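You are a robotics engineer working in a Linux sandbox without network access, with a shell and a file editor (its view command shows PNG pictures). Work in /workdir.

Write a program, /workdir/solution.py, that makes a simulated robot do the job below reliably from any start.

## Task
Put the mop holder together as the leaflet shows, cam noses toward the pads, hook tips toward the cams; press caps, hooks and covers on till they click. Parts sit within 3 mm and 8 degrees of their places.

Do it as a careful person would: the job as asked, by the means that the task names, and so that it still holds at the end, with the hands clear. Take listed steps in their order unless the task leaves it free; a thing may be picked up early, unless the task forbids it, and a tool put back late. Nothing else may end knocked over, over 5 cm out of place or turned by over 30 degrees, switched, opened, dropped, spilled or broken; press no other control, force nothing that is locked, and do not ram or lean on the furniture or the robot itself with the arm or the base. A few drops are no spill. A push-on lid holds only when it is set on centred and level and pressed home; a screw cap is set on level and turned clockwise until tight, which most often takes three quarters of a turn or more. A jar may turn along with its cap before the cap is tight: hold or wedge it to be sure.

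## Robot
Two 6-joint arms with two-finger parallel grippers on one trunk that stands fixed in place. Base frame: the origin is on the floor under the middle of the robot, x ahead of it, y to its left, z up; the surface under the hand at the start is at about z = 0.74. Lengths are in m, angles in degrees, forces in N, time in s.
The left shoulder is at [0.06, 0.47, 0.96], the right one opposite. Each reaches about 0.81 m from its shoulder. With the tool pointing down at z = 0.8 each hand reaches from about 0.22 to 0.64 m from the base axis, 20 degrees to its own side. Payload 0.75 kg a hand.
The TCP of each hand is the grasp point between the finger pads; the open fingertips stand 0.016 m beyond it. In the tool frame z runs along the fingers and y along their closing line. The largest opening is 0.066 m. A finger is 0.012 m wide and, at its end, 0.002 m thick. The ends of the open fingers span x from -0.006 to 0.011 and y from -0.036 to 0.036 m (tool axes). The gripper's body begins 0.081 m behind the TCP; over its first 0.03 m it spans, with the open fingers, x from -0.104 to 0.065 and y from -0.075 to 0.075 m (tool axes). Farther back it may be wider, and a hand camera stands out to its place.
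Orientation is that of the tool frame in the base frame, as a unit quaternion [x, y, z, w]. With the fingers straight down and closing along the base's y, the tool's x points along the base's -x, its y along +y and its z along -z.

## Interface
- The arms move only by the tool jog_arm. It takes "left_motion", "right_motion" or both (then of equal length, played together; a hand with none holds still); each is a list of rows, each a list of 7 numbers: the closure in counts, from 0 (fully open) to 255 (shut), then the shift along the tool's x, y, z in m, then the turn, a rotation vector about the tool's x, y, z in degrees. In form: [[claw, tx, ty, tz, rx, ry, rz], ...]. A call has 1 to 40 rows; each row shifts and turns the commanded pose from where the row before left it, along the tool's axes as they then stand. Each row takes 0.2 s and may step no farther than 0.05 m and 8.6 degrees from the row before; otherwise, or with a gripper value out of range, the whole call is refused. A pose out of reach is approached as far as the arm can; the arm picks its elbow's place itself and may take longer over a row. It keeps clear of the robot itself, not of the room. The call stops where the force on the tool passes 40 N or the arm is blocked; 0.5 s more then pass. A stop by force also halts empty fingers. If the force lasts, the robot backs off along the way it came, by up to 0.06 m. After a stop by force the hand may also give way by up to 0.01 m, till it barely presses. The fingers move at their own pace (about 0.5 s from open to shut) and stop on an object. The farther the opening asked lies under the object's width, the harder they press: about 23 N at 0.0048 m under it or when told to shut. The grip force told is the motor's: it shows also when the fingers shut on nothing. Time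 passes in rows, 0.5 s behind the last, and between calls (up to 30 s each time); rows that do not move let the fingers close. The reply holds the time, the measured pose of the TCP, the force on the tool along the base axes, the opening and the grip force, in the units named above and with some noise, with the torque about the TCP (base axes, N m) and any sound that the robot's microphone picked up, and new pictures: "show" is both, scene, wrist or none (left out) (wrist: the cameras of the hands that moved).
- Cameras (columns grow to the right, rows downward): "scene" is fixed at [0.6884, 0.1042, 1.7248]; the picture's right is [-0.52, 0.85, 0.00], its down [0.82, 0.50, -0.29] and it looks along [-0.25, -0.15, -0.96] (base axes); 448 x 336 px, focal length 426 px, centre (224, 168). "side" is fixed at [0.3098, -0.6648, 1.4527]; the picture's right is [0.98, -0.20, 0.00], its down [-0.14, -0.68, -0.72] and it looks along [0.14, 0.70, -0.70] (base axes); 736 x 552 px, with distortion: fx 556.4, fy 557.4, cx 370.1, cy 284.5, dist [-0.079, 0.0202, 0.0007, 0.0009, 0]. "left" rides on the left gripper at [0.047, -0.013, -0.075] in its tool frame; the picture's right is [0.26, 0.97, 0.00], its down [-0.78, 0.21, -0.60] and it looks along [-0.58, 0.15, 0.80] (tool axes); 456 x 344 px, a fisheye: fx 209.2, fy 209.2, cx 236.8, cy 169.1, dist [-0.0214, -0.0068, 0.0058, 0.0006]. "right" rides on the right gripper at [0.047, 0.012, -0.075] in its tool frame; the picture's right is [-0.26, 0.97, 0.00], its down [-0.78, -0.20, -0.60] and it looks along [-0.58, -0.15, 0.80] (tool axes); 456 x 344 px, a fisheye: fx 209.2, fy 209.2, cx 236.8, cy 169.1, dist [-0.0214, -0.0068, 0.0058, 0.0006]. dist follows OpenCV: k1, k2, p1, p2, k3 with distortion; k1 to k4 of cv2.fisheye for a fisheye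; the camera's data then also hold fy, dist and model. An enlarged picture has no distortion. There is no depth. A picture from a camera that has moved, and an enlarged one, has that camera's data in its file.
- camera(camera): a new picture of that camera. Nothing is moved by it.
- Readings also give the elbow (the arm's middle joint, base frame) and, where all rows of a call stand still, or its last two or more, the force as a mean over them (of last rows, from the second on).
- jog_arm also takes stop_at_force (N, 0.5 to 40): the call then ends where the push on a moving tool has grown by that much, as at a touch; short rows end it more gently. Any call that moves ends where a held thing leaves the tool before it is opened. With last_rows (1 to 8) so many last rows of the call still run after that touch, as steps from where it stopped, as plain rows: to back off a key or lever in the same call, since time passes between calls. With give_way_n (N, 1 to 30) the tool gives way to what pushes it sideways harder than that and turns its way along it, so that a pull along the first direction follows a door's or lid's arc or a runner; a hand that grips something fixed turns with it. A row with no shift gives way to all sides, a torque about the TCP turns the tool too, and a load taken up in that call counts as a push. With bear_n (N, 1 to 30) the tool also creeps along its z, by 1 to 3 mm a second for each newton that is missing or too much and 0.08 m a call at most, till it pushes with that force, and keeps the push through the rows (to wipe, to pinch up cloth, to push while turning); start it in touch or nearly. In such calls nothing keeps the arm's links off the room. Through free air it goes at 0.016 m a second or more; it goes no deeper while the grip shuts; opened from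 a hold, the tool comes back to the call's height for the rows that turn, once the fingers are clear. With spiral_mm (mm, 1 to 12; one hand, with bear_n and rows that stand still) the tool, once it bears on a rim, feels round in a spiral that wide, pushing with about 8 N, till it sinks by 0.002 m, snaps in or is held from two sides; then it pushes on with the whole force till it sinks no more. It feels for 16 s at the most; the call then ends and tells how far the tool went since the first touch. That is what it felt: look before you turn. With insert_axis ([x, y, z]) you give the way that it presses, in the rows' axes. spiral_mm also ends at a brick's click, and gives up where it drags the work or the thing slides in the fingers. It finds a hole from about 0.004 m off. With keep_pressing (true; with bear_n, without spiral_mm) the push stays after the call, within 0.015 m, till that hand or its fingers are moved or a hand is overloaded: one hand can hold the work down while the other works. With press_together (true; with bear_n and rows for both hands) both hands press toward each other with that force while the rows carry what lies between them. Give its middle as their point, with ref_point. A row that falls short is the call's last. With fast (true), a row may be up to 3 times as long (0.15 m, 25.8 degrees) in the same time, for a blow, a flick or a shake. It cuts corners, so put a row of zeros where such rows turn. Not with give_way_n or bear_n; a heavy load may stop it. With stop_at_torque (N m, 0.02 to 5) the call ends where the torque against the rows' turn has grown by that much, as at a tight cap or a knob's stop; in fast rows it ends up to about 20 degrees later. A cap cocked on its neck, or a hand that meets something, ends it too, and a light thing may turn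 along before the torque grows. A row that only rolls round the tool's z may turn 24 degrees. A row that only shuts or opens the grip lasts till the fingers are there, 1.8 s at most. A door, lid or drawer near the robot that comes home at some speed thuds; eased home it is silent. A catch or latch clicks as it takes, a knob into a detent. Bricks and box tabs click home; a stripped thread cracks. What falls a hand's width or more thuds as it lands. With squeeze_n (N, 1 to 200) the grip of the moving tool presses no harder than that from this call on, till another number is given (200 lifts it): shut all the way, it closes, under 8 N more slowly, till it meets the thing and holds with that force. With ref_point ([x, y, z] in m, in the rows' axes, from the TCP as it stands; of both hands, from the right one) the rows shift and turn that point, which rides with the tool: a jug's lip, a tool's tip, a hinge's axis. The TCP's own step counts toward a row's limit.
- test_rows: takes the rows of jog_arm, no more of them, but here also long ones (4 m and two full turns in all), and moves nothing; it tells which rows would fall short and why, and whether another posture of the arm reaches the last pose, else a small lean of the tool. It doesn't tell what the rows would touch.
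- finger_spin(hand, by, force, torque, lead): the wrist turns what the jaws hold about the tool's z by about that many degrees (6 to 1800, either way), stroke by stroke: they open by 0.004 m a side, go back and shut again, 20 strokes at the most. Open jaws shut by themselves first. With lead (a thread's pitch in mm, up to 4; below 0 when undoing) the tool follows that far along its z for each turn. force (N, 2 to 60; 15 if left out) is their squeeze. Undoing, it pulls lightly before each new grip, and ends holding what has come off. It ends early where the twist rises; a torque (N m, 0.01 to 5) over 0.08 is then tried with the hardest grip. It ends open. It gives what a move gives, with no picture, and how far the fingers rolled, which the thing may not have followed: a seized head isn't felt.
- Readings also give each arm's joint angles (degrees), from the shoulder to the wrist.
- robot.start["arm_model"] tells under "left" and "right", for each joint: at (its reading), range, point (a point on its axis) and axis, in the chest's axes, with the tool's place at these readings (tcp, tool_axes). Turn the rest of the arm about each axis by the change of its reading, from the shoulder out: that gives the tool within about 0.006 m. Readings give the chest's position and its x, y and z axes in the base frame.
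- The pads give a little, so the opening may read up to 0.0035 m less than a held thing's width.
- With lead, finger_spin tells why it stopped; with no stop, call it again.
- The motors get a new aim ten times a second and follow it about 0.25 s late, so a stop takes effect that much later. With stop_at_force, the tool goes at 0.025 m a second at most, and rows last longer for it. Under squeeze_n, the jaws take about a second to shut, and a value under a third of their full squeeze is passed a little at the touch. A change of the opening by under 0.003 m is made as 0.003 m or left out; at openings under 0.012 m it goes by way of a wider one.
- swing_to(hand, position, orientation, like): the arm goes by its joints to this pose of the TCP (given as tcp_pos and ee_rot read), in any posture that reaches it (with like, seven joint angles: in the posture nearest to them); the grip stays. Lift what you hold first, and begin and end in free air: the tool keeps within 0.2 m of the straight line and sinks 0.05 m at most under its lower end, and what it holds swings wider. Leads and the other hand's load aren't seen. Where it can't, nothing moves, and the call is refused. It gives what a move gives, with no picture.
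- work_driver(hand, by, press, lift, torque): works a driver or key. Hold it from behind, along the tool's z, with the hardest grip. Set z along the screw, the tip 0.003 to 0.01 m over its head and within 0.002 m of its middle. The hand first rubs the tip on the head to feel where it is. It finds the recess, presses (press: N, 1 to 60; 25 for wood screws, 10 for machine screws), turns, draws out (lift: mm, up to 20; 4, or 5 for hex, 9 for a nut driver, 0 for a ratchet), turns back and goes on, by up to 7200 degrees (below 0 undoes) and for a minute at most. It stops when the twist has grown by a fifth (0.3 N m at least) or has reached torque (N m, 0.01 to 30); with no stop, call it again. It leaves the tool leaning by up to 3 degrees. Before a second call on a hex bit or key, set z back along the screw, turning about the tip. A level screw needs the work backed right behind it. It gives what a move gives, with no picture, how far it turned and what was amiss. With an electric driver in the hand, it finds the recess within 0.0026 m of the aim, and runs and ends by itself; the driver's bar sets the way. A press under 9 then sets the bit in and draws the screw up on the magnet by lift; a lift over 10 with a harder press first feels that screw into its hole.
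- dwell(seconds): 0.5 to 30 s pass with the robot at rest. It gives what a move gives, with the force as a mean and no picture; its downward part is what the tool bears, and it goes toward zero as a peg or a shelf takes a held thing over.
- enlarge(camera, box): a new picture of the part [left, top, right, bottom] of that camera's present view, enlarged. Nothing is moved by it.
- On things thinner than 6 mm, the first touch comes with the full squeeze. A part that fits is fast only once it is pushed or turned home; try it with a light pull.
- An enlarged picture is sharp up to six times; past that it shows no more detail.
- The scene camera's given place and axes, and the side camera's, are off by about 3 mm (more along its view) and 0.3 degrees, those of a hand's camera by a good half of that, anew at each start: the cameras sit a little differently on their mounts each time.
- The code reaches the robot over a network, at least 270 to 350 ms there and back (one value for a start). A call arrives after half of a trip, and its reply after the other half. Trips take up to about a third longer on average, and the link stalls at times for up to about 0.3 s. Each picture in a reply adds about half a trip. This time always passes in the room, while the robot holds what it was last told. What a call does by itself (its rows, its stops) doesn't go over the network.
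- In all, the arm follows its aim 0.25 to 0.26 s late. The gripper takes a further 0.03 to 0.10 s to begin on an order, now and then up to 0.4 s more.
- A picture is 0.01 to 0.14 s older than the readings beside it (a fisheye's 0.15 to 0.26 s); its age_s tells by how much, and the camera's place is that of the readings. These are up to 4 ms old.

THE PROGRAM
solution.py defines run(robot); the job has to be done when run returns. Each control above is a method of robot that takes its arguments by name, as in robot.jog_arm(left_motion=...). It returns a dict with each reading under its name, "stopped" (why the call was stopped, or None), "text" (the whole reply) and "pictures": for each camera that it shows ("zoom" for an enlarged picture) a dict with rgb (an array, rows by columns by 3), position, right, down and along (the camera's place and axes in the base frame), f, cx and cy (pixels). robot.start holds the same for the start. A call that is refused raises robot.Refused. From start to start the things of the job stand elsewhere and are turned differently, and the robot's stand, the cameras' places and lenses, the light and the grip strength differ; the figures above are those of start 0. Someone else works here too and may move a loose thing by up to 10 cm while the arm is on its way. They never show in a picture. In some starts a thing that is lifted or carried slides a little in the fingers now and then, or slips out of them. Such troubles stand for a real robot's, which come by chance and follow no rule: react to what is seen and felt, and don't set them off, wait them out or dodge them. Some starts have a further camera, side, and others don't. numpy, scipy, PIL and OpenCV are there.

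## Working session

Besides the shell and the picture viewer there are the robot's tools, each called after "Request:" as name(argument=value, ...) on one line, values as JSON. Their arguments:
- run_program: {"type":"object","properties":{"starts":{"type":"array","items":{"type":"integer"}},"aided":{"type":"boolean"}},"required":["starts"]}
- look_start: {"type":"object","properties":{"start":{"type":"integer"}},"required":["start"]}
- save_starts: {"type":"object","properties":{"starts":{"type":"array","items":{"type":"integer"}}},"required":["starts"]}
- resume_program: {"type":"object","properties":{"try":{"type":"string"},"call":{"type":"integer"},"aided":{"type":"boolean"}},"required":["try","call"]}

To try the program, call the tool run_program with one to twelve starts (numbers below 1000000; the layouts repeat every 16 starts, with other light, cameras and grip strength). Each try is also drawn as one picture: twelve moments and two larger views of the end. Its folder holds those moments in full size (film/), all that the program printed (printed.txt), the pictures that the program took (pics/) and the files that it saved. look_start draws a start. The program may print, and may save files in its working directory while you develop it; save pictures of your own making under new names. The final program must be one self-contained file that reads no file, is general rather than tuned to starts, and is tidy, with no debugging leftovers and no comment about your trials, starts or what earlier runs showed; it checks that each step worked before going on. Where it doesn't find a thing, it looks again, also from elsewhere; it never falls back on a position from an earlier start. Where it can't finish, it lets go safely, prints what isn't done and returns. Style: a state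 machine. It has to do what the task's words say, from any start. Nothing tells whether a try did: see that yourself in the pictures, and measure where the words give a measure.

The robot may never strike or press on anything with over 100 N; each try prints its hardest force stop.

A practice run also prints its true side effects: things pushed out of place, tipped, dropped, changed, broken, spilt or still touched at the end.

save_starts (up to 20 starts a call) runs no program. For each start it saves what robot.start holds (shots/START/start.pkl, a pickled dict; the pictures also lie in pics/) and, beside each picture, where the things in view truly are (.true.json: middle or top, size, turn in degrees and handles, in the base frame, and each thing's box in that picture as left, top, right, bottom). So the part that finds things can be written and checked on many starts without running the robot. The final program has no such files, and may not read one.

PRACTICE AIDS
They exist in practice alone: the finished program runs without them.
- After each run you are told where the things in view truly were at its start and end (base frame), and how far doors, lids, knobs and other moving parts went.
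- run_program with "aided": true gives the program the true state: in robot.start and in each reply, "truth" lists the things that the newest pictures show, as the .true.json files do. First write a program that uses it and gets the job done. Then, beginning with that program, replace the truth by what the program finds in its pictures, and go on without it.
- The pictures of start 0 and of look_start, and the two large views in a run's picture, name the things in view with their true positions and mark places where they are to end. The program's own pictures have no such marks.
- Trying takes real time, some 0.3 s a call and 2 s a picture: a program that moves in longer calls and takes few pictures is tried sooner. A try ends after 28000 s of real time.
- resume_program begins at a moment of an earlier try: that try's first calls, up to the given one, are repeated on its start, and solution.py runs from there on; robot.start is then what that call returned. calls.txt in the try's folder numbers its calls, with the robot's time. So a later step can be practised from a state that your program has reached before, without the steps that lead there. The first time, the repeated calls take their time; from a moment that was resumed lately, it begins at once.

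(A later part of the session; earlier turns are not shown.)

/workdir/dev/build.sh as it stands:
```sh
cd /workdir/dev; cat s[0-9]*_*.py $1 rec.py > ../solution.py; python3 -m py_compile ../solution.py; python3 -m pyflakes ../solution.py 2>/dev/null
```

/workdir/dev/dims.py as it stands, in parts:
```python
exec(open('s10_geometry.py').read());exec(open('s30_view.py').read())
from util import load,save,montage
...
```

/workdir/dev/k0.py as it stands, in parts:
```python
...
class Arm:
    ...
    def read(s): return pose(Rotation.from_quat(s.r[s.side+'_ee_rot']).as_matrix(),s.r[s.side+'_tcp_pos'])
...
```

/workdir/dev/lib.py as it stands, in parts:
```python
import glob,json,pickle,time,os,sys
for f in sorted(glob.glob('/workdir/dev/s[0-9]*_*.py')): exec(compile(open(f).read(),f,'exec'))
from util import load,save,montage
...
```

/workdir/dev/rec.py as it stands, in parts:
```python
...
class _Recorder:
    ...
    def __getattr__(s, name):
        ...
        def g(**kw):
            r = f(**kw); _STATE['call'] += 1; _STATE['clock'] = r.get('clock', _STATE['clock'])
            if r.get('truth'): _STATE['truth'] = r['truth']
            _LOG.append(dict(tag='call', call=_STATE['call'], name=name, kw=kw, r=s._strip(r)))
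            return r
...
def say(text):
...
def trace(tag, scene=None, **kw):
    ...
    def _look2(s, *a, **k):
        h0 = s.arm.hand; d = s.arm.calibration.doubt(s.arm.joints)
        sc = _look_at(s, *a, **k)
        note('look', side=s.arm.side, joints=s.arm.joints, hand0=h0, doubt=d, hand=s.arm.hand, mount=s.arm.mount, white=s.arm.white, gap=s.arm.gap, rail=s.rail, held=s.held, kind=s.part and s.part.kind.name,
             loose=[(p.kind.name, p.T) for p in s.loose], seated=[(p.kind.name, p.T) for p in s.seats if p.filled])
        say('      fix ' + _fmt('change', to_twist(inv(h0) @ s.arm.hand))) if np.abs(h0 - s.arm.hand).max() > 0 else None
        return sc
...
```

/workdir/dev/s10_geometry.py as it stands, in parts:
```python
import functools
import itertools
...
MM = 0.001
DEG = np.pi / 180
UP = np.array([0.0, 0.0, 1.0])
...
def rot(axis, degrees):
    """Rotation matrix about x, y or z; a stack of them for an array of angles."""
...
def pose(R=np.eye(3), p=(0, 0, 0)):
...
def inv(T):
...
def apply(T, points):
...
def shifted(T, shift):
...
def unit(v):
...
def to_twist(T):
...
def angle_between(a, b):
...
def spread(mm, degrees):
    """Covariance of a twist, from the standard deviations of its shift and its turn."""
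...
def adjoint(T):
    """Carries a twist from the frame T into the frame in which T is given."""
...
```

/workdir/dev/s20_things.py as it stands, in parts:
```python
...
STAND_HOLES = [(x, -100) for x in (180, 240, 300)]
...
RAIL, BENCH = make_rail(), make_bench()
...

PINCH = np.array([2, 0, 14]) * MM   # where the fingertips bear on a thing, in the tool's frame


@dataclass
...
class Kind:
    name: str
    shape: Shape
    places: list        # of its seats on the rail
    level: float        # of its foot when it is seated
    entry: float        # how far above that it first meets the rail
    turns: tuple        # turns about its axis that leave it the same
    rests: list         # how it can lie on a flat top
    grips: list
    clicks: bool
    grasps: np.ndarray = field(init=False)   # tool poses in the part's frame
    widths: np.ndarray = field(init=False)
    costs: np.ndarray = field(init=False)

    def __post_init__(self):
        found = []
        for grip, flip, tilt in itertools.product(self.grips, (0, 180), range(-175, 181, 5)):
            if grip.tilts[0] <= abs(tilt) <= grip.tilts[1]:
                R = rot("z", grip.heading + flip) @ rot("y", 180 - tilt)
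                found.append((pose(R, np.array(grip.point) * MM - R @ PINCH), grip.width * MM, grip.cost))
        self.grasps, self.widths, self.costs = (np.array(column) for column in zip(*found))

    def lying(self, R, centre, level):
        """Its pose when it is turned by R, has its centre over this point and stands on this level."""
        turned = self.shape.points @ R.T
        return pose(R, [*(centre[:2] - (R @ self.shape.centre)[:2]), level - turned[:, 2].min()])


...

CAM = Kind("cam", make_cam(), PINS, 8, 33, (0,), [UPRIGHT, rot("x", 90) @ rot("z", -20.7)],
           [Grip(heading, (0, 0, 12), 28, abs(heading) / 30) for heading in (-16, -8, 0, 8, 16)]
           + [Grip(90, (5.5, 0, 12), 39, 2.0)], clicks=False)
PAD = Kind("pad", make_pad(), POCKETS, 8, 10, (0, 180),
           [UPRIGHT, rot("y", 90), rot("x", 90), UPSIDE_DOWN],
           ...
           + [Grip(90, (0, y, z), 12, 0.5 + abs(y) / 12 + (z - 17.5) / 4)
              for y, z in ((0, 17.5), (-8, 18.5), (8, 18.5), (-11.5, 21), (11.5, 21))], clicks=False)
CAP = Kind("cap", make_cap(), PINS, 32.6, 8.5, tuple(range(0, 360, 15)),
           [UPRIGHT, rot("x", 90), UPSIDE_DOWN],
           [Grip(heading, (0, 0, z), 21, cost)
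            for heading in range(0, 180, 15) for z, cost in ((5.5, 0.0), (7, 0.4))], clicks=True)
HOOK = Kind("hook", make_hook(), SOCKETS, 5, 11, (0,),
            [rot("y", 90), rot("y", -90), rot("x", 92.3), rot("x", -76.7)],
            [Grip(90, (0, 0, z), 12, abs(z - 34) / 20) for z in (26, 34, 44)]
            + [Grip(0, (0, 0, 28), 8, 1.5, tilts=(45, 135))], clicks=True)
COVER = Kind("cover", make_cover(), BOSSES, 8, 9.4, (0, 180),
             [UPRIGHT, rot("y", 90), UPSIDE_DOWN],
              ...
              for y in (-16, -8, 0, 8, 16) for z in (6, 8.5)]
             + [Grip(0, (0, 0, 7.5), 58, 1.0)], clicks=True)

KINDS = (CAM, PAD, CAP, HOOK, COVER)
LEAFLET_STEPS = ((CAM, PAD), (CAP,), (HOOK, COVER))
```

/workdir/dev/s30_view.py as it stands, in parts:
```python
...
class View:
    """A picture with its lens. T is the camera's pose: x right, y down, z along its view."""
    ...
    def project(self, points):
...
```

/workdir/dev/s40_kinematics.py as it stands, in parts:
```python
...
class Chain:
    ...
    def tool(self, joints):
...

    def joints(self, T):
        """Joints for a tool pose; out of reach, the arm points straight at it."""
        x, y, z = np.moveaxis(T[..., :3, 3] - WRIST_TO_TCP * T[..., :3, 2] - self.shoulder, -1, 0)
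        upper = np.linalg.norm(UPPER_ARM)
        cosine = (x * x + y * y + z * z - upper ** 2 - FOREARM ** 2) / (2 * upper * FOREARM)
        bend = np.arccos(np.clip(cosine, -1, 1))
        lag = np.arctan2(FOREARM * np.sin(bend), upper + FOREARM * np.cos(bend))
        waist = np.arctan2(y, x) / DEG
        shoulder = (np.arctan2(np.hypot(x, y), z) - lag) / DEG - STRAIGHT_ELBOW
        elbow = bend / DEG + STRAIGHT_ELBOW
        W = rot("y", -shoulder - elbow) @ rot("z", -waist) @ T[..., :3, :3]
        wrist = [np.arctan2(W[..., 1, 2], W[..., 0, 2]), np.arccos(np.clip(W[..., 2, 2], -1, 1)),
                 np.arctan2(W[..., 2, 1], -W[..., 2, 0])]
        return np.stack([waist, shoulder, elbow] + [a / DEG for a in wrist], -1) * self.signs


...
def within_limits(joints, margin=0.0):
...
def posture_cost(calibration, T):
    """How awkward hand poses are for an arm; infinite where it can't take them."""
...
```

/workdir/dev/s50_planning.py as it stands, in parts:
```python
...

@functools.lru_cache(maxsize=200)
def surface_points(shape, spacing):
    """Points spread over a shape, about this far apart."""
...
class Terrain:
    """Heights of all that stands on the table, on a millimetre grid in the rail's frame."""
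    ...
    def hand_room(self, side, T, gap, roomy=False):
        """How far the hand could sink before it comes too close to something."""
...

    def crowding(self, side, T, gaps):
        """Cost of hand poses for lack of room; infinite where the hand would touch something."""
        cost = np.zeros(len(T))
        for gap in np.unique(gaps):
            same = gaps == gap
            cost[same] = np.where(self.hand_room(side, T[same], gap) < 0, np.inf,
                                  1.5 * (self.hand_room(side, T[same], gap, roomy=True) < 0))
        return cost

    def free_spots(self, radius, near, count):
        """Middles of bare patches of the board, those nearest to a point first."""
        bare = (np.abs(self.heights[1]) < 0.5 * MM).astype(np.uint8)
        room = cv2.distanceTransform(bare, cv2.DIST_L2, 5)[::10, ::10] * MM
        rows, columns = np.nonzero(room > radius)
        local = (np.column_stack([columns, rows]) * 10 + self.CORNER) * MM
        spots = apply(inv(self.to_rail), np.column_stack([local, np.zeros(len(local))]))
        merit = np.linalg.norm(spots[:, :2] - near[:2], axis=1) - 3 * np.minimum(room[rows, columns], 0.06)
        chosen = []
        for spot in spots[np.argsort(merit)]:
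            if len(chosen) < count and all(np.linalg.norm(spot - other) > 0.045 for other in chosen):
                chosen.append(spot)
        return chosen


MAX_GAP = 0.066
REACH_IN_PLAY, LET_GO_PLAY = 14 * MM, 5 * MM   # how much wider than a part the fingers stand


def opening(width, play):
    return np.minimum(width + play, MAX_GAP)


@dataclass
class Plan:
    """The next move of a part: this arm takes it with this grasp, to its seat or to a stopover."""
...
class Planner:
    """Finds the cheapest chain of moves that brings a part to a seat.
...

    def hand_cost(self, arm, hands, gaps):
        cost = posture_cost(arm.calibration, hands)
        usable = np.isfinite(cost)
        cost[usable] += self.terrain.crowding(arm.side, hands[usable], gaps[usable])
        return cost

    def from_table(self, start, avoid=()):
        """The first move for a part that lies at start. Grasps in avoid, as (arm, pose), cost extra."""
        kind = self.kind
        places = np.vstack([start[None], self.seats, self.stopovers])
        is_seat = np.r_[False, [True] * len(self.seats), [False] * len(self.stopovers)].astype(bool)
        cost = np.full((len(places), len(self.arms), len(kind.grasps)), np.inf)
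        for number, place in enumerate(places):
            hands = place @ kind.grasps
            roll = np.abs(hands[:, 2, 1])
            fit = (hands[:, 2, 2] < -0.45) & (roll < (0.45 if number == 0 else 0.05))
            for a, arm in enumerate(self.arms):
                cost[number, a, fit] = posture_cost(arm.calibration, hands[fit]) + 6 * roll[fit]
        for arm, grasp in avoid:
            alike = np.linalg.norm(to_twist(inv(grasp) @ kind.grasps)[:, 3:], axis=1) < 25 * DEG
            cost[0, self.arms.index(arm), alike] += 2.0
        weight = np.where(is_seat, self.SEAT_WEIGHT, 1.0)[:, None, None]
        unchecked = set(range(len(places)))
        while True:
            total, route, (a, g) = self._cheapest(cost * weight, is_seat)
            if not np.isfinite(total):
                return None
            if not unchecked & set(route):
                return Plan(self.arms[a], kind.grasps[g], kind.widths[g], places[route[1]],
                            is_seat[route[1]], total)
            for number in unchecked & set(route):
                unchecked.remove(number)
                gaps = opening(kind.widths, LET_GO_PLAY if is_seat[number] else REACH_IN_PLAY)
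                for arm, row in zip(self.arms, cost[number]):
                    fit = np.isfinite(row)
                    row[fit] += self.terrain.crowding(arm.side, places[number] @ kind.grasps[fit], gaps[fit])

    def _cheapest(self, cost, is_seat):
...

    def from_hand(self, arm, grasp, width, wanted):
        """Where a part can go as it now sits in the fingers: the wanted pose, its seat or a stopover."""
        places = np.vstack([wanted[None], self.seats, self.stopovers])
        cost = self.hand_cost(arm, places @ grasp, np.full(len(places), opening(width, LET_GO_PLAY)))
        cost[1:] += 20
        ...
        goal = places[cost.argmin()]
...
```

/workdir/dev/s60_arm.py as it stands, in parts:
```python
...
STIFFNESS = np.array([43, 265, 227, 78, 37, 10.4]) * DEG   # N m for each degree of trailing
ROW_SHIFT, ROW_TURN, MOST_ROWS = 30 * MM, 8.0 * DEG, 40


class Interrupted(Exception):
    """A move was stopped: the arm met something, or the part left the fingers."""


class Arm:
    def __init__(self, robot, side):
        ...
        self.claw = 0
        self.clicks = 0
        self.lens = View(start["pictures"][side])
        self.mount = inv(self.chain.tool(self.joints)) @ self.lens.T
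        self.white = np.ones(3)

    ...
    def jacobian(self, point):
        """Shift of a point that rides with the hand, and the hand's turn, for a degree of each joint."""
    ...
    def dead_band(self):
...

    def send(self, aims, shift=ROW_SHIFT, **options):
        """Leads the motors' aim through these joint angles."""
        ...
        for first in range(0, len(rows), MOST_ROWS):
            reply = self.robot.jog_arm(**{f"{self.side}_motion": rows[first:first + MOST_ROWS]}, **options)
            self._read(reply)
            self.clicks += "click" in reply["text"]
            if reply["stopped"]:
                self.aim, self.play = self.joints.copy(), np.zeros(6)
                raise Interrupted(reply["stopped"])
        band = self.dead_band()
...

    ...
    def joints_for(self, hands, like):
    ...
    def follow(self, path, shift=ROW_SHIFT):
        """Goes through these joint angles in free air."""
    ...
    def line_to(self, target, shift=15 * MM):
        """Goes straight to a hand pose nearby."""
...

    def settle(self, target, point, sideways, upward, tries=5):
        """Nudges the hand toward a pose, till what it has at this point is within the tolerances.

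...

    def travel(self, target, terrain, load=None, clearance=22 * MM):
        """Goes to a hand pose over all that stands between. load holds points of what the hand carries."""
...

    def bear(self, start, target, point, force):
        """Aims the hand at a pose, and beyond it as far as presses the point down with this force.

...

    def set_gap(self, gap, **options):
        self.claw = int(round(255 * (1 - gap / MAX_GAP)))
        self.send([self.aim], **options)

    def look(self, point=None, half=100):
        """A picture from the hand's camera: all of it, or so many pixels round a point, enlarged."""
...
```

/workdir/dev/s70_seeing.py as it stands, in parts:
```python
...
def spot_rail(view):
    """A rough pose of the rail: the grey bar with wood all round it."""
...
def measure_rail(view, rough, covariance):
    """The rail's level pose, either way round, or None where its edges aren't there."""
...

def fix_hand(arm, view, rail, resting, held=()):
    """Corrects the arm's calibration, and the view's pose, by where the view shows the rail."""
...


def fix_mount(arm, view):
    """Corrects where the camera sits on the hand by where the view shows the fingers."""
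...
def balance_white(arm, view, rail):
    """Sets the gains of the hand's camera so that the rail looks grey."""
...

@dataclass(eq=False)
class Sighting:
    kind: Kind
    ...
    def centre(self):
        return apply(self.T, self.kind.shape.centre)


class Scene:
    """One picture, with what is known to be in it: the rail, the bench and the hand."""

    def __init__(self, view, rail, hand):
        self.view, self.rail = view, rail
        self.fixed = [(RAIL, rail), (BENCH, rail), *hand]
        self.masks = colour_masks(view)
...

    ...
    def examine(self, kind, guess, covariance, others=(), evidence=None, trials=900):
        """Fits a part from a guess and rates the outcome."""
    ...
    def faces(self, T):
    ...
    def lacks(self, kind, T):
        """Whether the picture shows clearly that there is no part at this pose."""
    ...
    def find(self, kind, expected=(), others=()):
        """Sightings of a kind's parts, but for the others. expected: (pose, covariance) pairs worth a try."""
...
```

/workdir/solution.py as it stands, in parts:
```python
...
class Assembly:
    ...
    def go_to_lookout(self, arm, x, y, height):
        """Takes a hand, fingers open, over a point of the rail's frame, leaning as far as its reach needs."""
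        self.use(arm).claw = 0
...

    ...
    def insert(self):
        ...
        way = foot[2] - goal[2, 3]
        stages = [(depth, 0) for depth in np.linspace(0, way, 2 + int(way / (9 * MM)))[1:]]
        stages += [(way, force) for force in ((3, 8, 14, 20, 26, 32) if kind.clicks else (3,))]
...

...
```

```bash
cd /workdir/dev && cp s80_job.py old_s80.txt && python3 - <<'EOF'
import re
p='s60_arm.py';s=open(p).read()
a=s.index('    def settle(');b=s.index('    def travel(')
s=s[:a]+'''    def stage_poses(self, target, point, stages):
        """Hand poses above a target, leaning about a point of the hand, for (height, lean) stages."""
        at = apply(target, point)
        leans = Rotation.from_rotvec(stages[:, 1:] * DEG * self.chain.lean_axis(at)).as_matrix()
        return pose(leans, at + stages[:, :1] * UP - leans @ at) @ target

    def poise(self, target, point, stages):
        """Goes to the first stage of a descent, with a run-up that takes up the joints' play."""
        run_up = stages[0] + np.array([(8 * MM, 2.0), (0, 0)])
        self.line_to(self.stage_poses(target, point, run_up)[0])
        self.line_to(self.stage_poses(target, point, run_up)[1])

    def ease(self, target, point, stages):
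        """Goes down through the stages, steering the point onto its line; the waist is left out of that."""
        hands = self.stage_poses(target, point, stages)
        weights = np.repeat([1 / MM, 0.1 / DEG], 3)
        for wanted, step in zip(hands, np.diff(self.joints_for(hands, self.joints), axis=0)):
            at = apply(self.hand, point)
            error = np.r_[np.clip(apply(wanted, point) - at, -5 * MM, 5 * MM), 0, 0, 0]
            trace('ease', error=error)
            J = weights[:, None] * self.jacobian(at)[:, 1:]
            self.send([self.aim + step + 0.65 * np.r_[0, np.linalg.pinv(J) @ (weights * error)]])

'''+s[b:]
s=s.replace('''class Interrupted(''','''def descent(height, steps):
    """Stages (height, lean) of a fine descent. The hand rights itself as it sinks, so no joint sticks."""
    return np.outer(np.arange(steps, -1, -1), (height / steps, 0.62))


class Interrupted(''')
s=s.replace('''self.clicks += "click" in reply["text"]''','''self.clicks += any(sound in str(reply.get("heard")) for sound in ("snap", "click"))''')
s=s.replace('''self.aim, self.play = self.joints.copy(), np.zeros(6)
                raise''','''self.aim, self.play = self.joints.copy(), RESTING_PLAY
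                raise''')
s=s.replace('''ROW_SHIFT, ROW_TURN, MOST''','''RESTING_PLAY = np.array([0, 0.6, 0, 0, 0, 0])               # where the aim equals the reading
ROW_SHIFT, ROW_TURN, MOST''',1)
s=s.replace('''        run_up = stages[0] + np.array([(8 * MM, 2.0), (0, 0)])
        self.line_to(self.stage_poses(target, point, run_up)[0])
        self.line_to(self.stage_poses(target, point, run_up)[1])
''','''        run_up = stages[0] + np.array([(8 * MM, 2.0), (0, 0)])
        self.follow(self.joints_for(self.stage_poses(target, point, run_up), self.joints), 15 * MM)
''')
s=s.replace('''    def set_gap(self, gap, **options):
        self.claw = int(round(255 * (1 - gap / MAX_GAP)))
        self.send([self.aim], **options)''','''    def set_gap(self, gap):
        self.claw = int(round(255 * np.clip(1 - gap / MAX_GAP, 0, 1)))
        self.send([self.aim])''')
s=s.replace('def send(self, aims, shift=ROW_SHIFT, **options):','def send(self, aims, shift=ROW_SHIFT):').replace('''MOST_ROWS]}, **options)''','''MOST_ROWS]})''')
a=s.index('    def bear(');b=s.index('    def set_gap(')
s=s[:a]+'''    def push_down(self, point, way, most_force):
        """Sinks a point of the hand by so much, then presses it ever harder till something clicks.

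        It leaves off where the hand is held up early or slides on too far. Returns the way that is left.
        """
        joints, aim, play, hand, clicks = self.joints, self.aim, self.play, self.hand, self.clicks
        yielding = self.jacobian(apply(hand, point))[:3].T @ -UP / DEG / STIFFNESS

        def bear(target, force):
            offset = self.joints_for(target, joints) - joints + force * yielding
            leaning = np.clip(play + offset / 0.1, -1, 1)
            self.send([aim + offset + 0.85 * self.dead_band() * (leaning - play)], 6 * MM)

        stages = [(depth, 0) for depth in np.linspace(0, way, 2 + int(abs(way) / (8 * MM)))[1:-1]]
        for depth, force in stages + [(way, force) for force in np.arange(4, most_force + 1, 5)]:
            bear(shifted(hand, -depth * UP), force)
            sunk = (apply(hand, point) - apply(self.hand, point))[2]
            trace('push', depth=depth, newtons=force, height=way - sunk, force=self.force, clicks=self.clicks - clicks)
            if self.clicks > clicks or not depth - 5 * MM < sunk < way + 3.5 * MM:
                break
        bear(self.hand, 0)
        return way - sunk

'''+s[b:]
open(p,'w').write(s)

p='s40_kinematics.py';s=open(p).read()
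s=s.replace('''    def joints(self, T):
        """Joints for''','''    def lean_axis(self, point):
        """The axis about which a hand at this point leans to reach farther."""
        return unit(np.cross(point - self.shoulder, UP))

    def joints(self, T):
        """Joints for''')
open(p,'w').write(s)

p='s20_things.py';s=open(p).read()
s=s.replace('''    turns: tuple ''','''    guided: float       # and from where on its seat surely guides it
    turns: tuple ''')
s=s.replace('''    clicks: bool
''','''    clicks: bool
    push: float         # the hardest push, in N, to give it while it is between the fingers
''')
s=s.replace('PINS, 8, 33, (0,)','PINS, 8, 33, 19, (0,)').replace('POCKETS, 8, 10, (0','POCKETS, 8, 10, 3.5, (0').replace('32.6, 8.5, tuple','32.6, 8.5, 3.5, tuple').replace('SOCKETS, 5, 11, (0','SOCKETS, 5, 11, 4.5, (0').replace('BOSSES, 8, 9.4, (0','BOSSES, 8, 9.4, 3.5, (0')
s=s.replace('39, 2.0)], clicks=False)','39, 2.0)], clicks=False, push=4)').replace('(11.5, 21))], clicks=False)','(11.5, 21))],\n           clicks=False, push=4)').replace('(7, 0.4))], clicks=True)','(7, 0.4))],\n           clicks=True, push=19)').replace('135))], clicks=True)','135))], clicks=True, push=29)').replace('58, 1.0)], clicks=True)','58, 1.0)], clicks=True, push=9)')
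s=s.replace('''PINCH = np.array([2, 0, 14]) * MM   # where the fingertips bear on a thing, in the tool's frame
''','''PINCH = np.array([2, 0, 14]) * MM   # where the fingertips bear on a thing, in the tool's frame
TIPS = np.array([2, 0, 16]) * MM    # the end of the shut fingers
''')
open(p,'w').write(s)

p='s50_planning.py';s=open(p).read()
a=s.index('    def crowding(');b=s.index('    def free_spots(')
s=s[:a]+'''    def openings(self, side, T, width):
        """For each hand pose, how many of the ever wider openings round a part have room."""
        return np.cumprod([self.hand_room(side, T, gap) >= 0 for gap in gaps_round(width)], 0).sum(0)

    def widest_gap(self, side, T, width):
        return gaps_round(width)[max(self.openings(side, T, width) - 1, 0)]

    def crowding(self, side, T, widths, letting_go):
        """Cost of hand poses round a part for lack of room; infinite where the hand would touch something."""
        cost = np.zeros(len(T))
        by_openings = np.array([np.inf, 0.4, 0.1, 0] if letting_go else [np.inf, 6, 2, 0])
        for width in np.unique(widths):
            same, gap = widths == width, gaps_round(width)[0 if letting_go else -1]
            cost[same] = by_openings[self.openings(side, T[same], width)]
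            cost[same] += 1.5 * (self.hand_room(side, T[same], gap, roomy=True) < 0)
        return cost

'''+s[b:]
a=s.index('MAX_GAP = 0.066');b=s.index('@dataclass\nclass Plan')
s=s[:a]+s[b:]
s=s.replace('''@functools.lru_cache(maxsize=200)''','''MAX_GAP = 0.066


def gaps_round(width):
    """Openings of the fingers round a part, from the narrowest that will do to the one preferred."""
    return np.minimum(width + np.array([5, 9, 14]) * MM, MAX_GAP)


@functools.lru_cache(maxsize=200)''')
a=s.index('    def hand_cost(');b=s.index('    def from_table(')
s=s[:a]+'''    def hand_cost(self, arm, hands):
        """The postures' cost, and more for hand poses like those that have failed."""
        cost = posture_cost(arm.calibration, hands)
        for failed in arm.failures:
            near = np.linalg.norm(hands[:, :3, 3] - failed[:3, 3], axis=1) < 15 * MM
            cost += 2.0 * (near & (np.sum(hands[:, :3, :3] * failed[:3, :3], (1, 2)) > 2.85))
        return cost

'''+s[b:]
s=s.replace('''    def from_table(self, start, avoid=()):
        """The first move for a part that lies at start. Grasps in avoid, as (arm, pose), cost extra."""''','''    def from_table(self, start):
        """The first move for a part that lies at start."""''')
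s=s.replace("cost[number, a, fit] = posture_cost(arm.calibration, hands[fit]) + 6","cost[number, a, fit] = self.hand_cost(arm, hands[fit]) + 6")
a=s.index('        for arm, grasp in avoid:');b=s.index('        weight = np.where(is_seat')
s=s[:a]+s[b:]
s=s.replace('''                gaps = opening(kind.widths, LET_GO_PLAY if is_seat[number] else REACH_IN_PLAY)
''','')
s=s.replace('''row[fit] += self.terrain.crowding(arm.side, places[number] @ kind.grasps[fit], gaps[fit])''','''row[fit] += self.terrain.crowding(arm.side, places[number] @ kind.grasps[fit],
                                                      kind.widths[fit], is_seat[number])''')
a=s.index('    def from_hand(')
s=s[:a]+'''    def from_hand(self, arm, grasp, width, to_seat):
        """Where a part can go as it now sits in the fingers: to its seat if it may, else to a stopover."""
        places = np.vstack([self.seats, self.stopovers])
        is_seat = np.arange(len(places)) < len(self.seats)
        hands = shifted(places @ grasp, MM * UP)
        cost = self.hand_cost(arm, hands) + np.where(is_seat, 0 if to_seat else np.inf, 20 - 5 * places[:, 2, 2])
        fit = np.isfinite(cost)
        cost[fit] += self.terrain.crowding(arm.side, hands[fit], np.full(fit.sum(), width), True)
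        best = cost.argmin()
        return Plan(arm, grasp, width, places[best], is_seat[best], cost[best]) if np.isfinite(cost[best]) else None


def plan_press(arms, terrain, point):
    """The arm and hand pose with which to press the shut fingers down on a point, or None."""
    options = []
    for arm in arms:
        leans = Rotation.from_rotvec(np.arange(0, 36, 3)[:, None] * DEG * arm.chain.lean_axis(point)).as_matrix()
        R = (leans[:, None] @ rot("z", range(0, 360, 10)) @ rot("y", 180)).reshape(-1, 3, 3)
        hands = pose(R, point - R @ TIPS)
        cost = posture_cost(arm.calibration, hands) + 6 * np.abs(R[:, 2, 0]) + 2 * np.abs(R[:, 2, 1])
        raised = shifted(hands, 5 * MM * UP)
        cost += np.where(terrain.hand_room(arm.side, raised, 0) < 0, np.inf,
                         1.5 * (terrain.hand_room(arm.side, raised, 0, roomy=True) < 0))
        options.append((cost.min(), arm, hands[cost.argmin()]))
    cost, arm, hand = min(options, key=lambda option: option[0])
    return (arm, hand) if np.isfinite(cost) else None
'''
open(p,'w').write(s)
p='s60_arm.py';s=open(p).read()
s=s.replace('''        self.clicks = 0
''','''        self.clicks = 0
        self.failures = []        # hand poses at which a grasp or an insertion went wrong
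''')
open(p,'w').write(s)
EOF
cat > s80_job.py <<'EOF'


# ---------------------------------------------------------------------------
# What is known of the work: the rail, its seats and the loose parts
# ---------------------------------------------------------------------------

@dataclass(eq=False)
class Seat:
    kind: Kind
    T: np.ndarray
    filled: bool = False    # a part has been seen to sit right on it
    fast: bool = False      # and has clicked home
    presses: int = 0
    setbacks: int = 0

    @property
    def done(self):
        return self.filled and (self.fast or not self.kind.clicks)

    def hypotheses(self):
        """How a part may sit on it, as (pose, covariance) pairs: home first, then stuck on its way."""
        stuck = [(shifted(self.T, height * MM * UP), spread((1, 1, 2.5), (4, 4, 7)))
                 for height in np.arange(4, self.kind.guided + 7, 6)]
        return [(self.T, spread((0.5, 0.5, 1), (1, 1, 6 if self.kind is CAM else 1.5))), *stuck]

    def misfit(self, T):
        """How far a part is from sitting right: sideways and upward in mm, its tilt and turn in degrees."""
        local = inv(self.T) @ T
        period = 360 / len(self.kind.turns)
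        turn = (np.arctan2(local[1, 0], local[0, 0]) / DEG + period / 2) % period - period / 2
        return np.abs([np.linalg.norm(local[:2, 3]) / MM, local[2, 3] / MM, angle_between(local[:3, 2], UP), turn])

    def holds(self, T):
        limits = (2.5, 4, 8, 12) if self.kind.clicks else (2, 2, 5, 4)
        return np.all(self.misfit(T) < limits)

    def carries(self, T):
        """Whether a part is on this seat at all, however badly."""
        return np.all(self.misfit(T)[:3] < (6, self.kind.entry, 25))


class Work:
    def __init__(self, rail):
        self.rail = rail
        self.seats = [Seat(kind, self.at(*place, kind.level)) for kind in KINDS for place in kind.places]
        self.loose = []

    def at(self, x, y, z):
        """The rail's frame, moved to a point of it that is given in mm."""
        return self.rail @ pose(p=np.array([x, y, z]) * MM)

    def seated(self, but=None):
        return [(seat.kind.shape, seat.T) for seat in self.seats if seat.filled and seat is not but]

    def bodies(self, but=None):
        return self.seated() + [(part.kind.shape, part.T) for part in self.loose if part is not but]

    def terrain(self, but=None):
        return Terrain(self.rail, self.bodies(but))

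    def free_seats(self, kind):
        return [seat for seat in self.seats if seat.kind is kind and not seat.filled]

    def missing(self, kinds=KINDS):
        return any(sum(part.kind is kind for part in self.loose) < len(self.free_seats(kind)) for kind in kinds)

    def parts_for(self, seat):
        """The loose parts that may go to a seat; one that is on a seat already stays with that."""
        parts = [part for part in self.loose if part.kind is seat.kind]
        return ([part for part in parts if seat.carries(part.T)]
                or [part for part in parts if not any(s.carries(part.T) for s in self.free_seats(seat.kind))])

    def observe(self, scene):
        """Brings the loose parts and the free seats up to date with a picture; returns the fresh sightings."""
        fresh = []
        for kind in filter(self.free_seats, KINDS):
            expected = [guess for seat in self.free_seats(kind) for guess in seat.hypotheses()]
            if kind is HOOK:
                expected += [(self.at(*hole, 3), spread((2.5, 2.5, 1.5), 1.5)) for hole in STAND_HOLES]
            fresh += scene.find(kind, [guess for guess in expected if scene.faces(guess[0])], self.seated())
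        self.loose = [part for part in self.loose if not scene.lacks(part.kind, part.T)]
        for part in fresh:
            twins = [old for old in self.loose if old not in fresh and old.is_near(part)]
            if all(part.merit > old.merit - 0.05 for old in twins):
                self.loose = [old for old in self.loose if old not in twins]
                holding = [seat for seat in self.free_seats(part.kind) if seat.holds(part.T)]
                if holding:
                    holding[0].filled = True
                else:
                    self.loose.append(part)
        trace('saw', parts=[(p.kind.name, *(apply(inv(self.rail), p.centre) / MM).round().astype(int).tolist()) for p in fresh])
        return fresh

    def review(self, seat, scene):
        """Checks a filled seat in a picture. A part that doesn't sit right counts as loose again."""
        if seat.fast and not scene.lacks(seat.kind, seat.T):
            return
        home, *stuck = (scene.examine(seat.kind, *guess, self.seated(but=seat)) for guess in seat.hypotheses())
        seen = max(home, *stuck, key=lambda sighting: sighting.merit + 0.05 * (sighting is home))
        trace('review', kind=seat.kind.name, seen=seen, scene=scene, misfit=seat.misfit(seen.T), rival=max(s.merit for s in stuck) - home.merit)
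        if not (seen.sound and seat.holds(seen.T)):
            seat.filled = seat.fast = False
            self.loose.append(seen)
            trace('BAD SEAT')


# ---------------------------------------------------------------------------
# The job, as a state machine: each state is a method that returns the next one
# ---------------------------------------------------------------------------

PARKED = np.array([-15.0, -12, 95, 0, 95, -15])
HOVER = 50 * MM
# Places for a hand's camera over its own half of the board, in the rail's frame.
LOOKOUTS = [(130, -135, 300), (310, -135, 300)]
FURTHER_LOOKOUTS = [(20, -40, 200), (200, -40, 200), (370, -40, 200), (340, -250, 220), (120, -250, 220)]
MOST_SETBACKS, MOST_MISSES, MOST_STATES = 10, 6, 1000
HARDEST_PRESS = 34


class Assembly:
    def __init__(self, robot):
        self.robot = robot
        self.arms = [Arm(robot, "left"), Arm(robot, "right")]
        self.arm = None         # the one at work; the other is parked
        self.work = None
        self.steps_checked = 0  # of the leaflet
        self.seat = self.part = self.plan = None
        self.held = None        # the part's pose in the hand
        self.misses = 0         # of the seat, with the present grasp

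    def run(self):
        state = self.find_rail
        for _ in range(MOST_STATES):
            state = self.step(state)
            if state is None:
                break
        self.finish()

    def step(self, state):
        try:
            return state()
        except (Interrupted, self.robot.Refused) as stop:
            trace('STOPPED', why=str(stop))
            return self.recover

    # --- helpers ---

    def use(self, arm):
        if self.arm not in (None, arm):
            self.arm.travel(self.arm.calibration.hand(PARKED), self.work.terrain())
        self.arm = arm
        return arm

    def arms_in_turn(self):
        """Both arms, the one at work first, each with the sign of its half of the rail."""
        arms = sorted(self.arms, key=lambda arm: arm is not self.arm)
        return [(arm, np.sign(apply(inv(self.work.rail), arm.chain.shoulder)[0])) for arm in arms]

    def look_at(self, point, half=100):
        """A scene from the hand's camera. Where it shows the rail, the hand is located by that."""
        view = self.arm.look(point, half)
        held = [] if self.held is None else [(self.part.kind.shape, self.arm.hand @ self.held)]
        located = fix_hand(self.arm, view, self.work.rail, self.work.bodies(), held)
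        return Scene(view, self.work.rail, self.arm.bodies(), located)

    def go_to_lookout(self, arm, x, y, height):
        """Takes a hand, fingers open, over a point of the rail's frame, leaning as far as its reach needs."""
        self.use(arm).claw = 0
        point = self.work.at(x, y, height)[:3, 3]
        leans = Rotation.from_rotvec(np.arange(0, 50, 5)[:, None] * DEG * arm.chain.lean_axis(point))
        hands = pose(leans.as_matrix() @ rot("z", 12 * arm.chain.signs[0]) @ rot("y", 180), point)
        arm.travel(hands[posture_cost(arm.calibration, hands).argmin()], self.work.terrain())

    def look_from(self, arm, x, y, height):
        self.go_to_lookout(arm, x, y, height)
        return self.look_at(self.work.at(x - 10 * np.sign(x), y + 90, 0)[:3, 3], 103)

    def has_part(self):
        return self.held is not None and self.arm.gap > 3 * MM

    def measure_held(self):
        """Looks how the part sits in the fingers; tells whether it could be made out."""
        arm, kind = self.arm, self.part.kind
        scene = self.look_at(apply(arm.hand @ self.held, kind.shape.centre / 2))
        A = adjoint(inv(self.held) @ pose(p=PINCH))
        doubts = (spread((1.5, 0.7, 1.5), (1.5, 3, 1.5)), 900), (spread((5, 1, 5), (4, 18, 4)), 4000)
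        steady, slid = (scene.examine(kind, arm.hand @ self.held, A @ doubt @ A.T, self.work.seated(), trials=trials)
                        for doubt, trials in doubts)
        seen = slid if slid.merit > steady.merit + 0.08 else steady
        trace('held', seen=seen, scene=scene, change=to_twist(pose(p=-PINCH) @ inv(arm.hand) @ seen.T @ inv(self.held) @ pose(p=PINCH)), fixed=scene.located, rival=slid.merit - steady.merit)
        if seen.sound:
            self.held = inv(arm.hand) @ seen.T
        return seen.sound

    def let_go(self):
        arm = self.arm
        arm.set_gap(self.work.terrain().widest_gap(arm.side, shifted(arm.hand, 2 * MM * UP), self.plan.width))
        self.held = None
        arm.line_to(shifted(arm.hand, HOVER * UP), 10 * MM)

    def replan(self, to_seat):
        planner = Planner(self.arms, self.work.terrain(), self.part.kind, self.seat.T)
        plan = planner.from_hand(self.arm, inv(self.held), self.plan.width, to_seat)
        self.plan = plan or Plan(self.arm, inv(self.held), self.plan.width, self.part.T, False, np.inf)
        self.seat.setbacks += 1
        return self.carry

    # --- states ---

    def find_rail(self):
        """Finds the rail with a fixed camera, else with a hand's camera, which tells its place only roughly."""
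        for arm in self.arms:
            arm.line_to(arm.chain.tool(PARKED), ROW_SHIFT)
        pictures = self.robot.start["pictures"]
        for camera in ("scene", "side", "scene", "side"):
            rail = locate_rail(self.robot, camera) if camera in pictures else None
            if rail is not None:
                self.work = Work(rail)
                return self.calibrate
        return None

    def calibrate(self):
        """Locates each hand and its camera by the rail, and takes stock of the parts."""
        for arm, way in reversed(self.arms_in_turn()):
            middle = self.work.at(way * 120, 0, 0)[:3, 3]
            self.go_to_lookout(arm, way * 130, -140, 300)
            arm.set_gap(25 * MM)
            fix_mount(arm, arm.look(apply(arm.hand, PINCH), 80))
            for x, y, height in ((130, -140, 300), (100, -160, 220), (160, -190, 260)):
                self.go_to_lookout(arm, way * x, y, height)
                scene = self.look_at(middle)
                if scene.located:
                    break
            else:
                return None
            balance_white(arm, scene.view, self.work.rail)
            self.go_to_lookout(arm, way * 130, -30, 110)
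            self.look_at(middle)
            for x, y, height in LOOKOUTS:
                self.work.observe(self.look_from(arm, way * x, y, height))
        return self.choose

    def search(self):
        """Looks for lost parts from ever more places."""
        self.seat.setbacks += 1
        for lookouts in (LOOKOUTS, FURTHER_LOOKOUTS):
            for (arm, way), (x, y, height) in itertools.product(self.arms_in_turn(), lookouts):
                if self.work.missing(KINDS if lookouts is LOOKOUTS else [self.seat.kind]):
                    self.work.observe(self.look_from(arm, way * x, y, height))
        if self.work.missing([self.seat.kind]):
            self.seat.setbacks += 3
        return self.choose

    def choose(self):
        """Takes up the first step of the leaflet that isn't done, with the seat that is hardest to reach."""
        kinds = itertools.chain(*LEAFLET_STEPS[:self.steps_checked + 1])
        seats = next(filter(None, ([s for s in self.work.seats if s.kind is kind and not s.done] for kind in kinds)), [])
        if not seats:
            return self.inspect
        if any(seat.setbacks > MOST_SETBACKS for seat in seats):
            return None
        for self.seat in (seat for seat in seats if seat.filled):
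            return self.press
        terrains, options = functools.lru_cache(None)(self.work.terrain), []
        for seat in seats:
            plans = [(Planner(self.arms, terrains(part), seat.kind, seat.T).from_table(part.T), part, seat)
                     for part in self.work.parts_for(seat)]
            options += sorted((option for option in plans if option[0]), key=lambda option: option[0].cost)[:1]
        if not options:
            self.seat = seats[0]
            self.work.loose = [part for part in self.work.loose if part.kind is not self.seat.kind]
            return self.search
        self.plan, self.part, self.seat = max(options, key=lambda option: (option[2] is self.seat, option[0].cost))
        return self.approach

    def approach(self):
        """Hovers over the part and looks whether it lies as it was thought to."""
        arm, before = self.use(self.plan.arm), self.part
        arm.claw = 0
        arm.travel(shifted(before.T @ self.plan.grasp, HOVER * UP), self.work.terrain())
        scene = self.look_at(before.centre, 80)
        self.work.loose.remove(before)
        near = [part for part in self.work.observe(scene) if part.is_near(before) and part in self.work.loose]
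        if not near:
            return self.search
        self.part = near[0]
        alike = self.part.T @ pose(rot("z", before.kind.turns))
        changes = np.linalg.norm(to_twist(inv(before.T) @ alike).reshape(-1, 2, 3), axis=2) / (MM, DEG)
        self.part.T = alike[changes[:, 1].argmin()]
        trace('hover', seen=self.part, scene=scene, change=to_twist(inv(before.T) @ self.part.T), fixed=scene.located)
        has_room = self.work.terrain(self.part).openings(arm.side, self.part.T @ self.plan.grasp, self.plan.width)
        if has_room and np.all(changes[changes[:, 1].argmin()] < (10, 12)):
            return self.grasp
        self.seat.setbacks += 1
        return self.choose

    def grasp(self):
        arm, part, plan = self.arm, self.part, self.plan
        target = part.T @ plan.grasp
        arm.set_gap(self.work.terrain(part).widest_gap(arm.side, target, plan.width))
        stages = descent(apply(part.T, part.kind.shape.points)[:, 2].max() - apply(target, PINCH)[2] + 10 * MM, 4)
        arm.poise(target, PINCH, stages)
        arm.ease(target, PINCH, stages)
        trace('at', error=to_twist(inv(target) @ arm.hand))
        if np.linalg.norm(apply(arm.hand, PINCH) - apply(target, PINCH)) < 4 * MM:
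            arm.set_gap(0)
            trace('grip', gap=arm.gap, width=plan.width)
            if -5.5 * MM < arm.gap - plan.width < 3.5 * MM:
                self.work.loose.remove(part)
                self.held, self.misses = inv(plan.grasp), 0
                return self.turn if self.seat.carries(part.T) and self.seat.misfit(part.T)[1] < 2 else self.lift
        arm.failures.append(target)
        return self.recover

    def turn(self):
        """Sets a part straight that is down on its seat already."""
        self.arm.line_to(self.plan.goal @ inv(self.part.T) @ self.arm.hand)
        return self.release

    def lift(self):
        self.arm.line_to(shifted(self.arm.hand, 22 * MM * UP), 8 * MM)
        if not self.has_part():
            return self.recover
        self.measure_held()
        return self.carry

    def carry(self):
        kind = self.part.kind
        above = (kind.entry * self.plan.final + 20) * MM
        self.arm.travel(shifted(self.plan.goal, above * UP) @ inv(self.held), self.work.terrain(),
                        apply(self.held, surface_points(kind.shape, 6 * MM)))
        return self.check_hold

    def check_hold(self):
        """Over the goal: is the part still in the fingers, and so that it can go there?"""
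        arm, plan = self.arm, self.plan
        if not self.has_part():
            return self.recover
        seen = self.measure_held()
        if not plan.final:
            return self.set_down
        if not seen or self.misses >= MOST_MISSES or self.seat.setbacks > MOST_SETBACKS:
            arm.failures.append(plan.goal @ plan.grasp)
            return self.replan(to_seat=False)
        hand = shifted(plan.goal, 1.5 * MM * UP) @ inv(self.held)
        if self.work.terrain().openings(arm.side, hand, plan.width) and within_limits(arm.calibration.joints(hand), -2):
            return self.insert
        return self.replan(to_seat=True)

    def set_down(self):
        arm, kind, goal = self.arm, self.part.kind, self.plan.goal
        target, centre = shifted(goal, -MM * UP) @ inv(self.held), apply(self.held, kind.shape.centre)
        arm.poise(target, centre, descent(10 * MM, 3))
        arm.ease(target, centre, descent(10 * MM, 3))
        trace('down', error=to_twist(inv(goal) @ arm.hand @ self.held))
        self.let_go()
        self.part.T = goal
        self.work.loose.append(self.part)
        return self.choose

    def insert(self):
        """Eases the part onto its seat and pushes it down. Where it catches, it is lifted for another go."""
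        arm, kind, goal = self.arm, self.part.kind, self.plan.goal
        aside = rot("z", 120 * self.misses)[:, 0] * 0.6 * MM * (self.misses > 1)
        guided = shifted(goal, kind.guided * MM * UP + aside)
        stages = descent(max(kind.entry - kind.guided + 7, 16) * MM, 7)
        arm.poise(guided @ inv(self.held), self.held[:3, 3], stages)
        self.measure_held()
        arm.ease(guided @ inv(self.held), self.held[:3, 3], stages)
        trace('in', error=to_twist(inv(guided) @ arm.hand @ self.held))
        height, clicks = (arm.hand @ self.held)[2, 3] - goal[2, 3], arm.clicks
        if height < (kind.guided + 3.5) * MM:
            height = arm.push_down(self.held[:3, 3], height, kind.push)
        self.seat.fast = arm.clicks > clicks
        if self.seat.fast or height < 4 * MM:
            return self.release
        self.misses += 1
        trace('MISS')
        arm.line_to(shifted(arm.hand, ((kind.entry + 18) * MM - height) * UP), 8 * MM)
        return self.check_hold

    def release(self):
        self.let_go()
        self.seat.filled = True
        return self.verify

    def verify(self):
        seat = self.seat
        self.arm.set_gap(MAX_GAP)
        self.work.review(seat, self.look_at(apply(seat.T, seat.kind.shape.centre)))
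        seat.setbacks += not seat.filled
        return self.choose

    def press(self):
        """Presses a part that is on its seat with the shut fingers till it clicks."""
        seat, terrain = self.seat, self.work.terrain()
        top = apply(seat.T, seat.kind.shape.points[:, 2].max() * UP)
        planned = plan_press(self.arms, terrain, top)
        if not planned:
            return None
        arm, target = self.use(planned[0]), shifted(planned[1], 2 * MM * UP)
        arm.claw = 0
        arm.travel(shifted(target, 25 * MM * UP), terrain)
        self.look_at(top)
        arm.set_gap(0)
        clicks = arm.clicks
        seat.presses += 1
        seat.setbacks += seat.presses > 1
        arm.poise(target, TIPS, descent(10 * MM, 4))
        arm.ease(target, TIPS, descent(10 * MM, 4))
        height = arm.push_down(TIPS, apply(arm.hand, TIPS)[2] - top[2], HARDEST_PRESS)
        seat.fast = arm.clicks > clicks or (seat.presses > 2 and height < 0.5 * MM)
        arm.line_to(shifted(arm.hand, 35 * MM * UP), 10 * MM)
        return self.verify

    def inspect(self):
        """Looks over all that is on the rail before the leaflet's next step, and at the end."""
        filled = [seat for seat in self.work.seats if seat.filled]
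        for arm, way in self.arms_in_turn():
            self.go_to_lookout(arm, way * 85, -135, 170)
            scene = self.look_at(self.work.at(way * 85, 0, 20)[:3, 3])
            for seat in filled:
                if way * apply(inv(self.work.rail), seat.T[:3, 3])[0] > 0:
                    self.work.review(seat, scene)
                    seat.setbacks += not seat.filled
        self.steps_checked += all(seat.filled for seat in filled)
        return self.choose if self.steps_checked < len(LEAFLET_STEPS) else None

    def recover(self):
        """After a stop, a missed grasp or a lost part: gets clear and looks how things stand."""
        arm = self.arm
        if self.seat is None:
            return None
        if self.has_part():
            self.misses += 2
            return self.lift
        self.held = None
        arm.set_gap(arm.gap + 10 * MM)
        arm.line_to(shifted(arm.hand, HOVER * UP))
        arm.set_gap(MAX_GAP)
        self.work.observe(self.look_at(np.r_[arm.hand[:2, 3], self.work.rail[2, 3]], 103))
        return self.search

    def finish(self):
        """Puts down what is still held, takes the hands clear and tells what isn't done."""
        with contextlib.suppress(Interrupted, self.robot.Refused):
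            if self.has_part():
                self.replan(to_seat=False)
                self.carry()
                self.set_down()
        with contextlib.suppress(Interrupted, self.robot.Refused):
            self.use(None)
        if self.work is None:
            print("Not done: the rail wasn't found.")
            return
        for seat in self.work.seats:
            if not seat.done:
                fault = "hasn't clicked home" if seat.filled else "isn't in place"
                print(f"Not done: the {seat.kind.name} at {seat.T[:2, 3].round(3).tolist()} {fault}.")


def run(robot):
    Assembly(robot).run()
EOF
python3 - <<'EOF'
p='s10_geometry.py';s=open(p).read();s=s.replace('import functools','import contextlib\nimport functools',1);open(p,'w').write(s)
p='s70_seeing.py';s=open(p).read()
s=s.replace('''def fix_hand(''','''def locate_rail(robot, camera):
    """The rail's pose by a fixed camera: spotted in its whole view, measured in an enlarged one."""
    view = View(robot.camera(camera=camera)["pictures"][camera])
    rough = spot_rail(view)
    if rough is None:
        return None
    box = view.box(view.project(rough[:3, 3]), np.ptp(view.project(apply(rough, RAIL.points)), axis=0) / 2 + 12)
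    view = View(robot.enlarge(camera=camera, box=box)["pictures"]["zoom"])
    return measure_rail(view, rough, spread(6, (0.3, 0.3, 1.5)))


def fix_hand(''')
s=s.replace('''    def __init__(self, view, rail, hand):
        self.view, self.rail = view, rail
''','''    def __init__(self, view, rail, hand, located=True):
        self.view, self.rail = view, rail
        self.located = located   # whether the camera's pose was measured in this very picture
''')
s=s.replace('''        return apply(self.T, self.kind.shape.centre)

''','''        return apply(self.T, self.kind.shape.centre)

    def is_near(self, other):
        return self.kind is other.kind and np.linalg.norm(self.centre - other.centre) < 20 * MM

''')
open(p,'w').write(s)
p='s60_arm.py';s=open(p).read()
s=s.replace('''            bear(shifted(hand, -depth * UP), force)
            sunk =''','''            try:
                bear(shifted(hand, -depth * UP), force)
            except Interrupted:
                return way - sunk
            sunk =''').replace('''        stages = [(depth, 0) for depth''','''        sunk = 0.0
        stages = [(depth, 0) for depth''')
open(p,'w').write(s)
p='rec.py';s=open(p).read()
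s=s.replace('s.rail','s.work.rail').replace('s.loose','s.work.loose').replace('in s.seats','in s.work.seats')
s=s.replace("""            if r.get('truth')""","""            if r.get('stopped') or r.get('heard'): say('    HEARD %s STOP %s' % (r.get('heard'), r.get('stopped')))
            if r.get('truth')""")
open(p,'w').write(s)
EOF
sed -i 's/^for f in sorted/trace=lambda *a,**k:None\nfor f in sorted/' lib.py
sh build.sh; cat p1.py | head -30
```

```text
from lib import *
class A:
    def __init__(s,side): s.side=side;s.chain=Chain(side,np.array([0.06,0.47 if side=='left' else -0.47,0.96]));s.calibration=Calibration(s.chain)
arms=[A('left'),A('right')]
for s in map(int,sys.argv[1:]):
    rail,parts=truth(s);parts=[[k,T] for k,T,_ in parts];print('START',s,rail[:2,3]);t=time.time()
    for kind in KINDS:
        mine=sorted([p for p in parts if p[0] is kind],key=lambda p:-p[1][1,3])
        for p,pl in zip(mine,kind.places):
            seat=rail@pose(p=np.array([*pl,kind.level])*MM);o=''
            for leg in range(4):
                ter=Terrain(rail,[(q[0].shape,q[1]) for q in parts if q is not p])
                plan=Planner(arms,ter,kind,seat).from_table(p[1])
                if not plan: o+=' NONE';break
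                H=plan.goal@plan.grasp;H0=p[1]@plan.grasp
                tl=lambda H:np.degrees(np.arctan2(-H[2,0],-H[2,2]))
                o+=' | %s c%.1f w%.0f tilt %.0f>%.0f'%(plan.arm.side[0],plan.cost,plan.width*1000,tl(H0),tl(H));p[1]=plan.goal
                if plan.final: o+=' q'+str(plan.arm.chain.joints(H).round().astype(int));break
            p[1]=seat;print('  ',kind.name,pl[0],o)
    print(time.time()-t)
```

```bash
cd /workdir/dev && python3 - <<'EOF'
p='s60_arm.py';s=open(p).read()
a=s.index('        sunk = 0.0\n');b=s.index('    def set_gap(')
s=s[:a]+'''        def sunk():
            return (apply(hand, point) - apply(self.hand, point))[2]

        stages = [(depth, 0) for depth in np.linspace(0, way, 2 + int(abs(way) / (8 * MM)))[1:-1]]
        with contextlib.suppress(Interrupted):
            for depth, force in stages + [(way, force) for force in range(4, most_force + 1, 5)]:
                bear(shifted(hand, -depth * UP), force)
                trace('push', newtons=force, height=way - sunk(), force=self.force)
                if self.clicks > clicks or not depth - 5 * MM < sunk() < way + 3.5 * MM:
                    break
            bear(self.hand, 0)
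        return way - sunk()

'''+s[b:]
open(p,'w').write(s)
p='s80_job.py';s=open(p).read()
s=s.replace('''        self.seat.fast = arm.clicks > clicks
        if self.seat.fast or height < 4 * MM:
            return self.release''','''        if height < 4 * MM:
            self.seat.fast = arm.clicks > clicks
            return self.release''')
open(p,'w').write(s)
EOF
sed -i 's/s.calibration=Calibration(s.chain)/s.calibration=Calibration(s.chain);s.failures=[]/' p1.py; python3 p1.py 2 | tail -8; sh build.sh
```

```text
   cap -20  | l c12.7 w21 tilt 0>0 | r c7.7 w21 tilt 30>30 q[39 59 48  4 43 -9]
   cap 80  | l c10.7 w21 tilt 10>10 | r c5.6 w21 tilt 15>15 q[33 55 52 -1 58  3]
   hook -120  | r c16.0 w12 tilt -45>32 | l c8.4 w12 tilt -47>30 q[ 48  52  61 -29  49  64]
   hook -20  | r c8.1 w12 tilt 25>25 q[ 48  61  43 -21  61  56]
   hook 80  | r c5.1 w12 tilt 5>5 q[36 55 51 -3 70 37]
   cover -167  | l c16.4 w25 tilt 35>35 | l c7.9 w58 tilt 25>25 q[ 28  60  49  25  61 -73]
   cover 167  | r c6.2 w58 tilt 0>0 q[ 26  56  54   0  70 -64]
6.42721700668335
```

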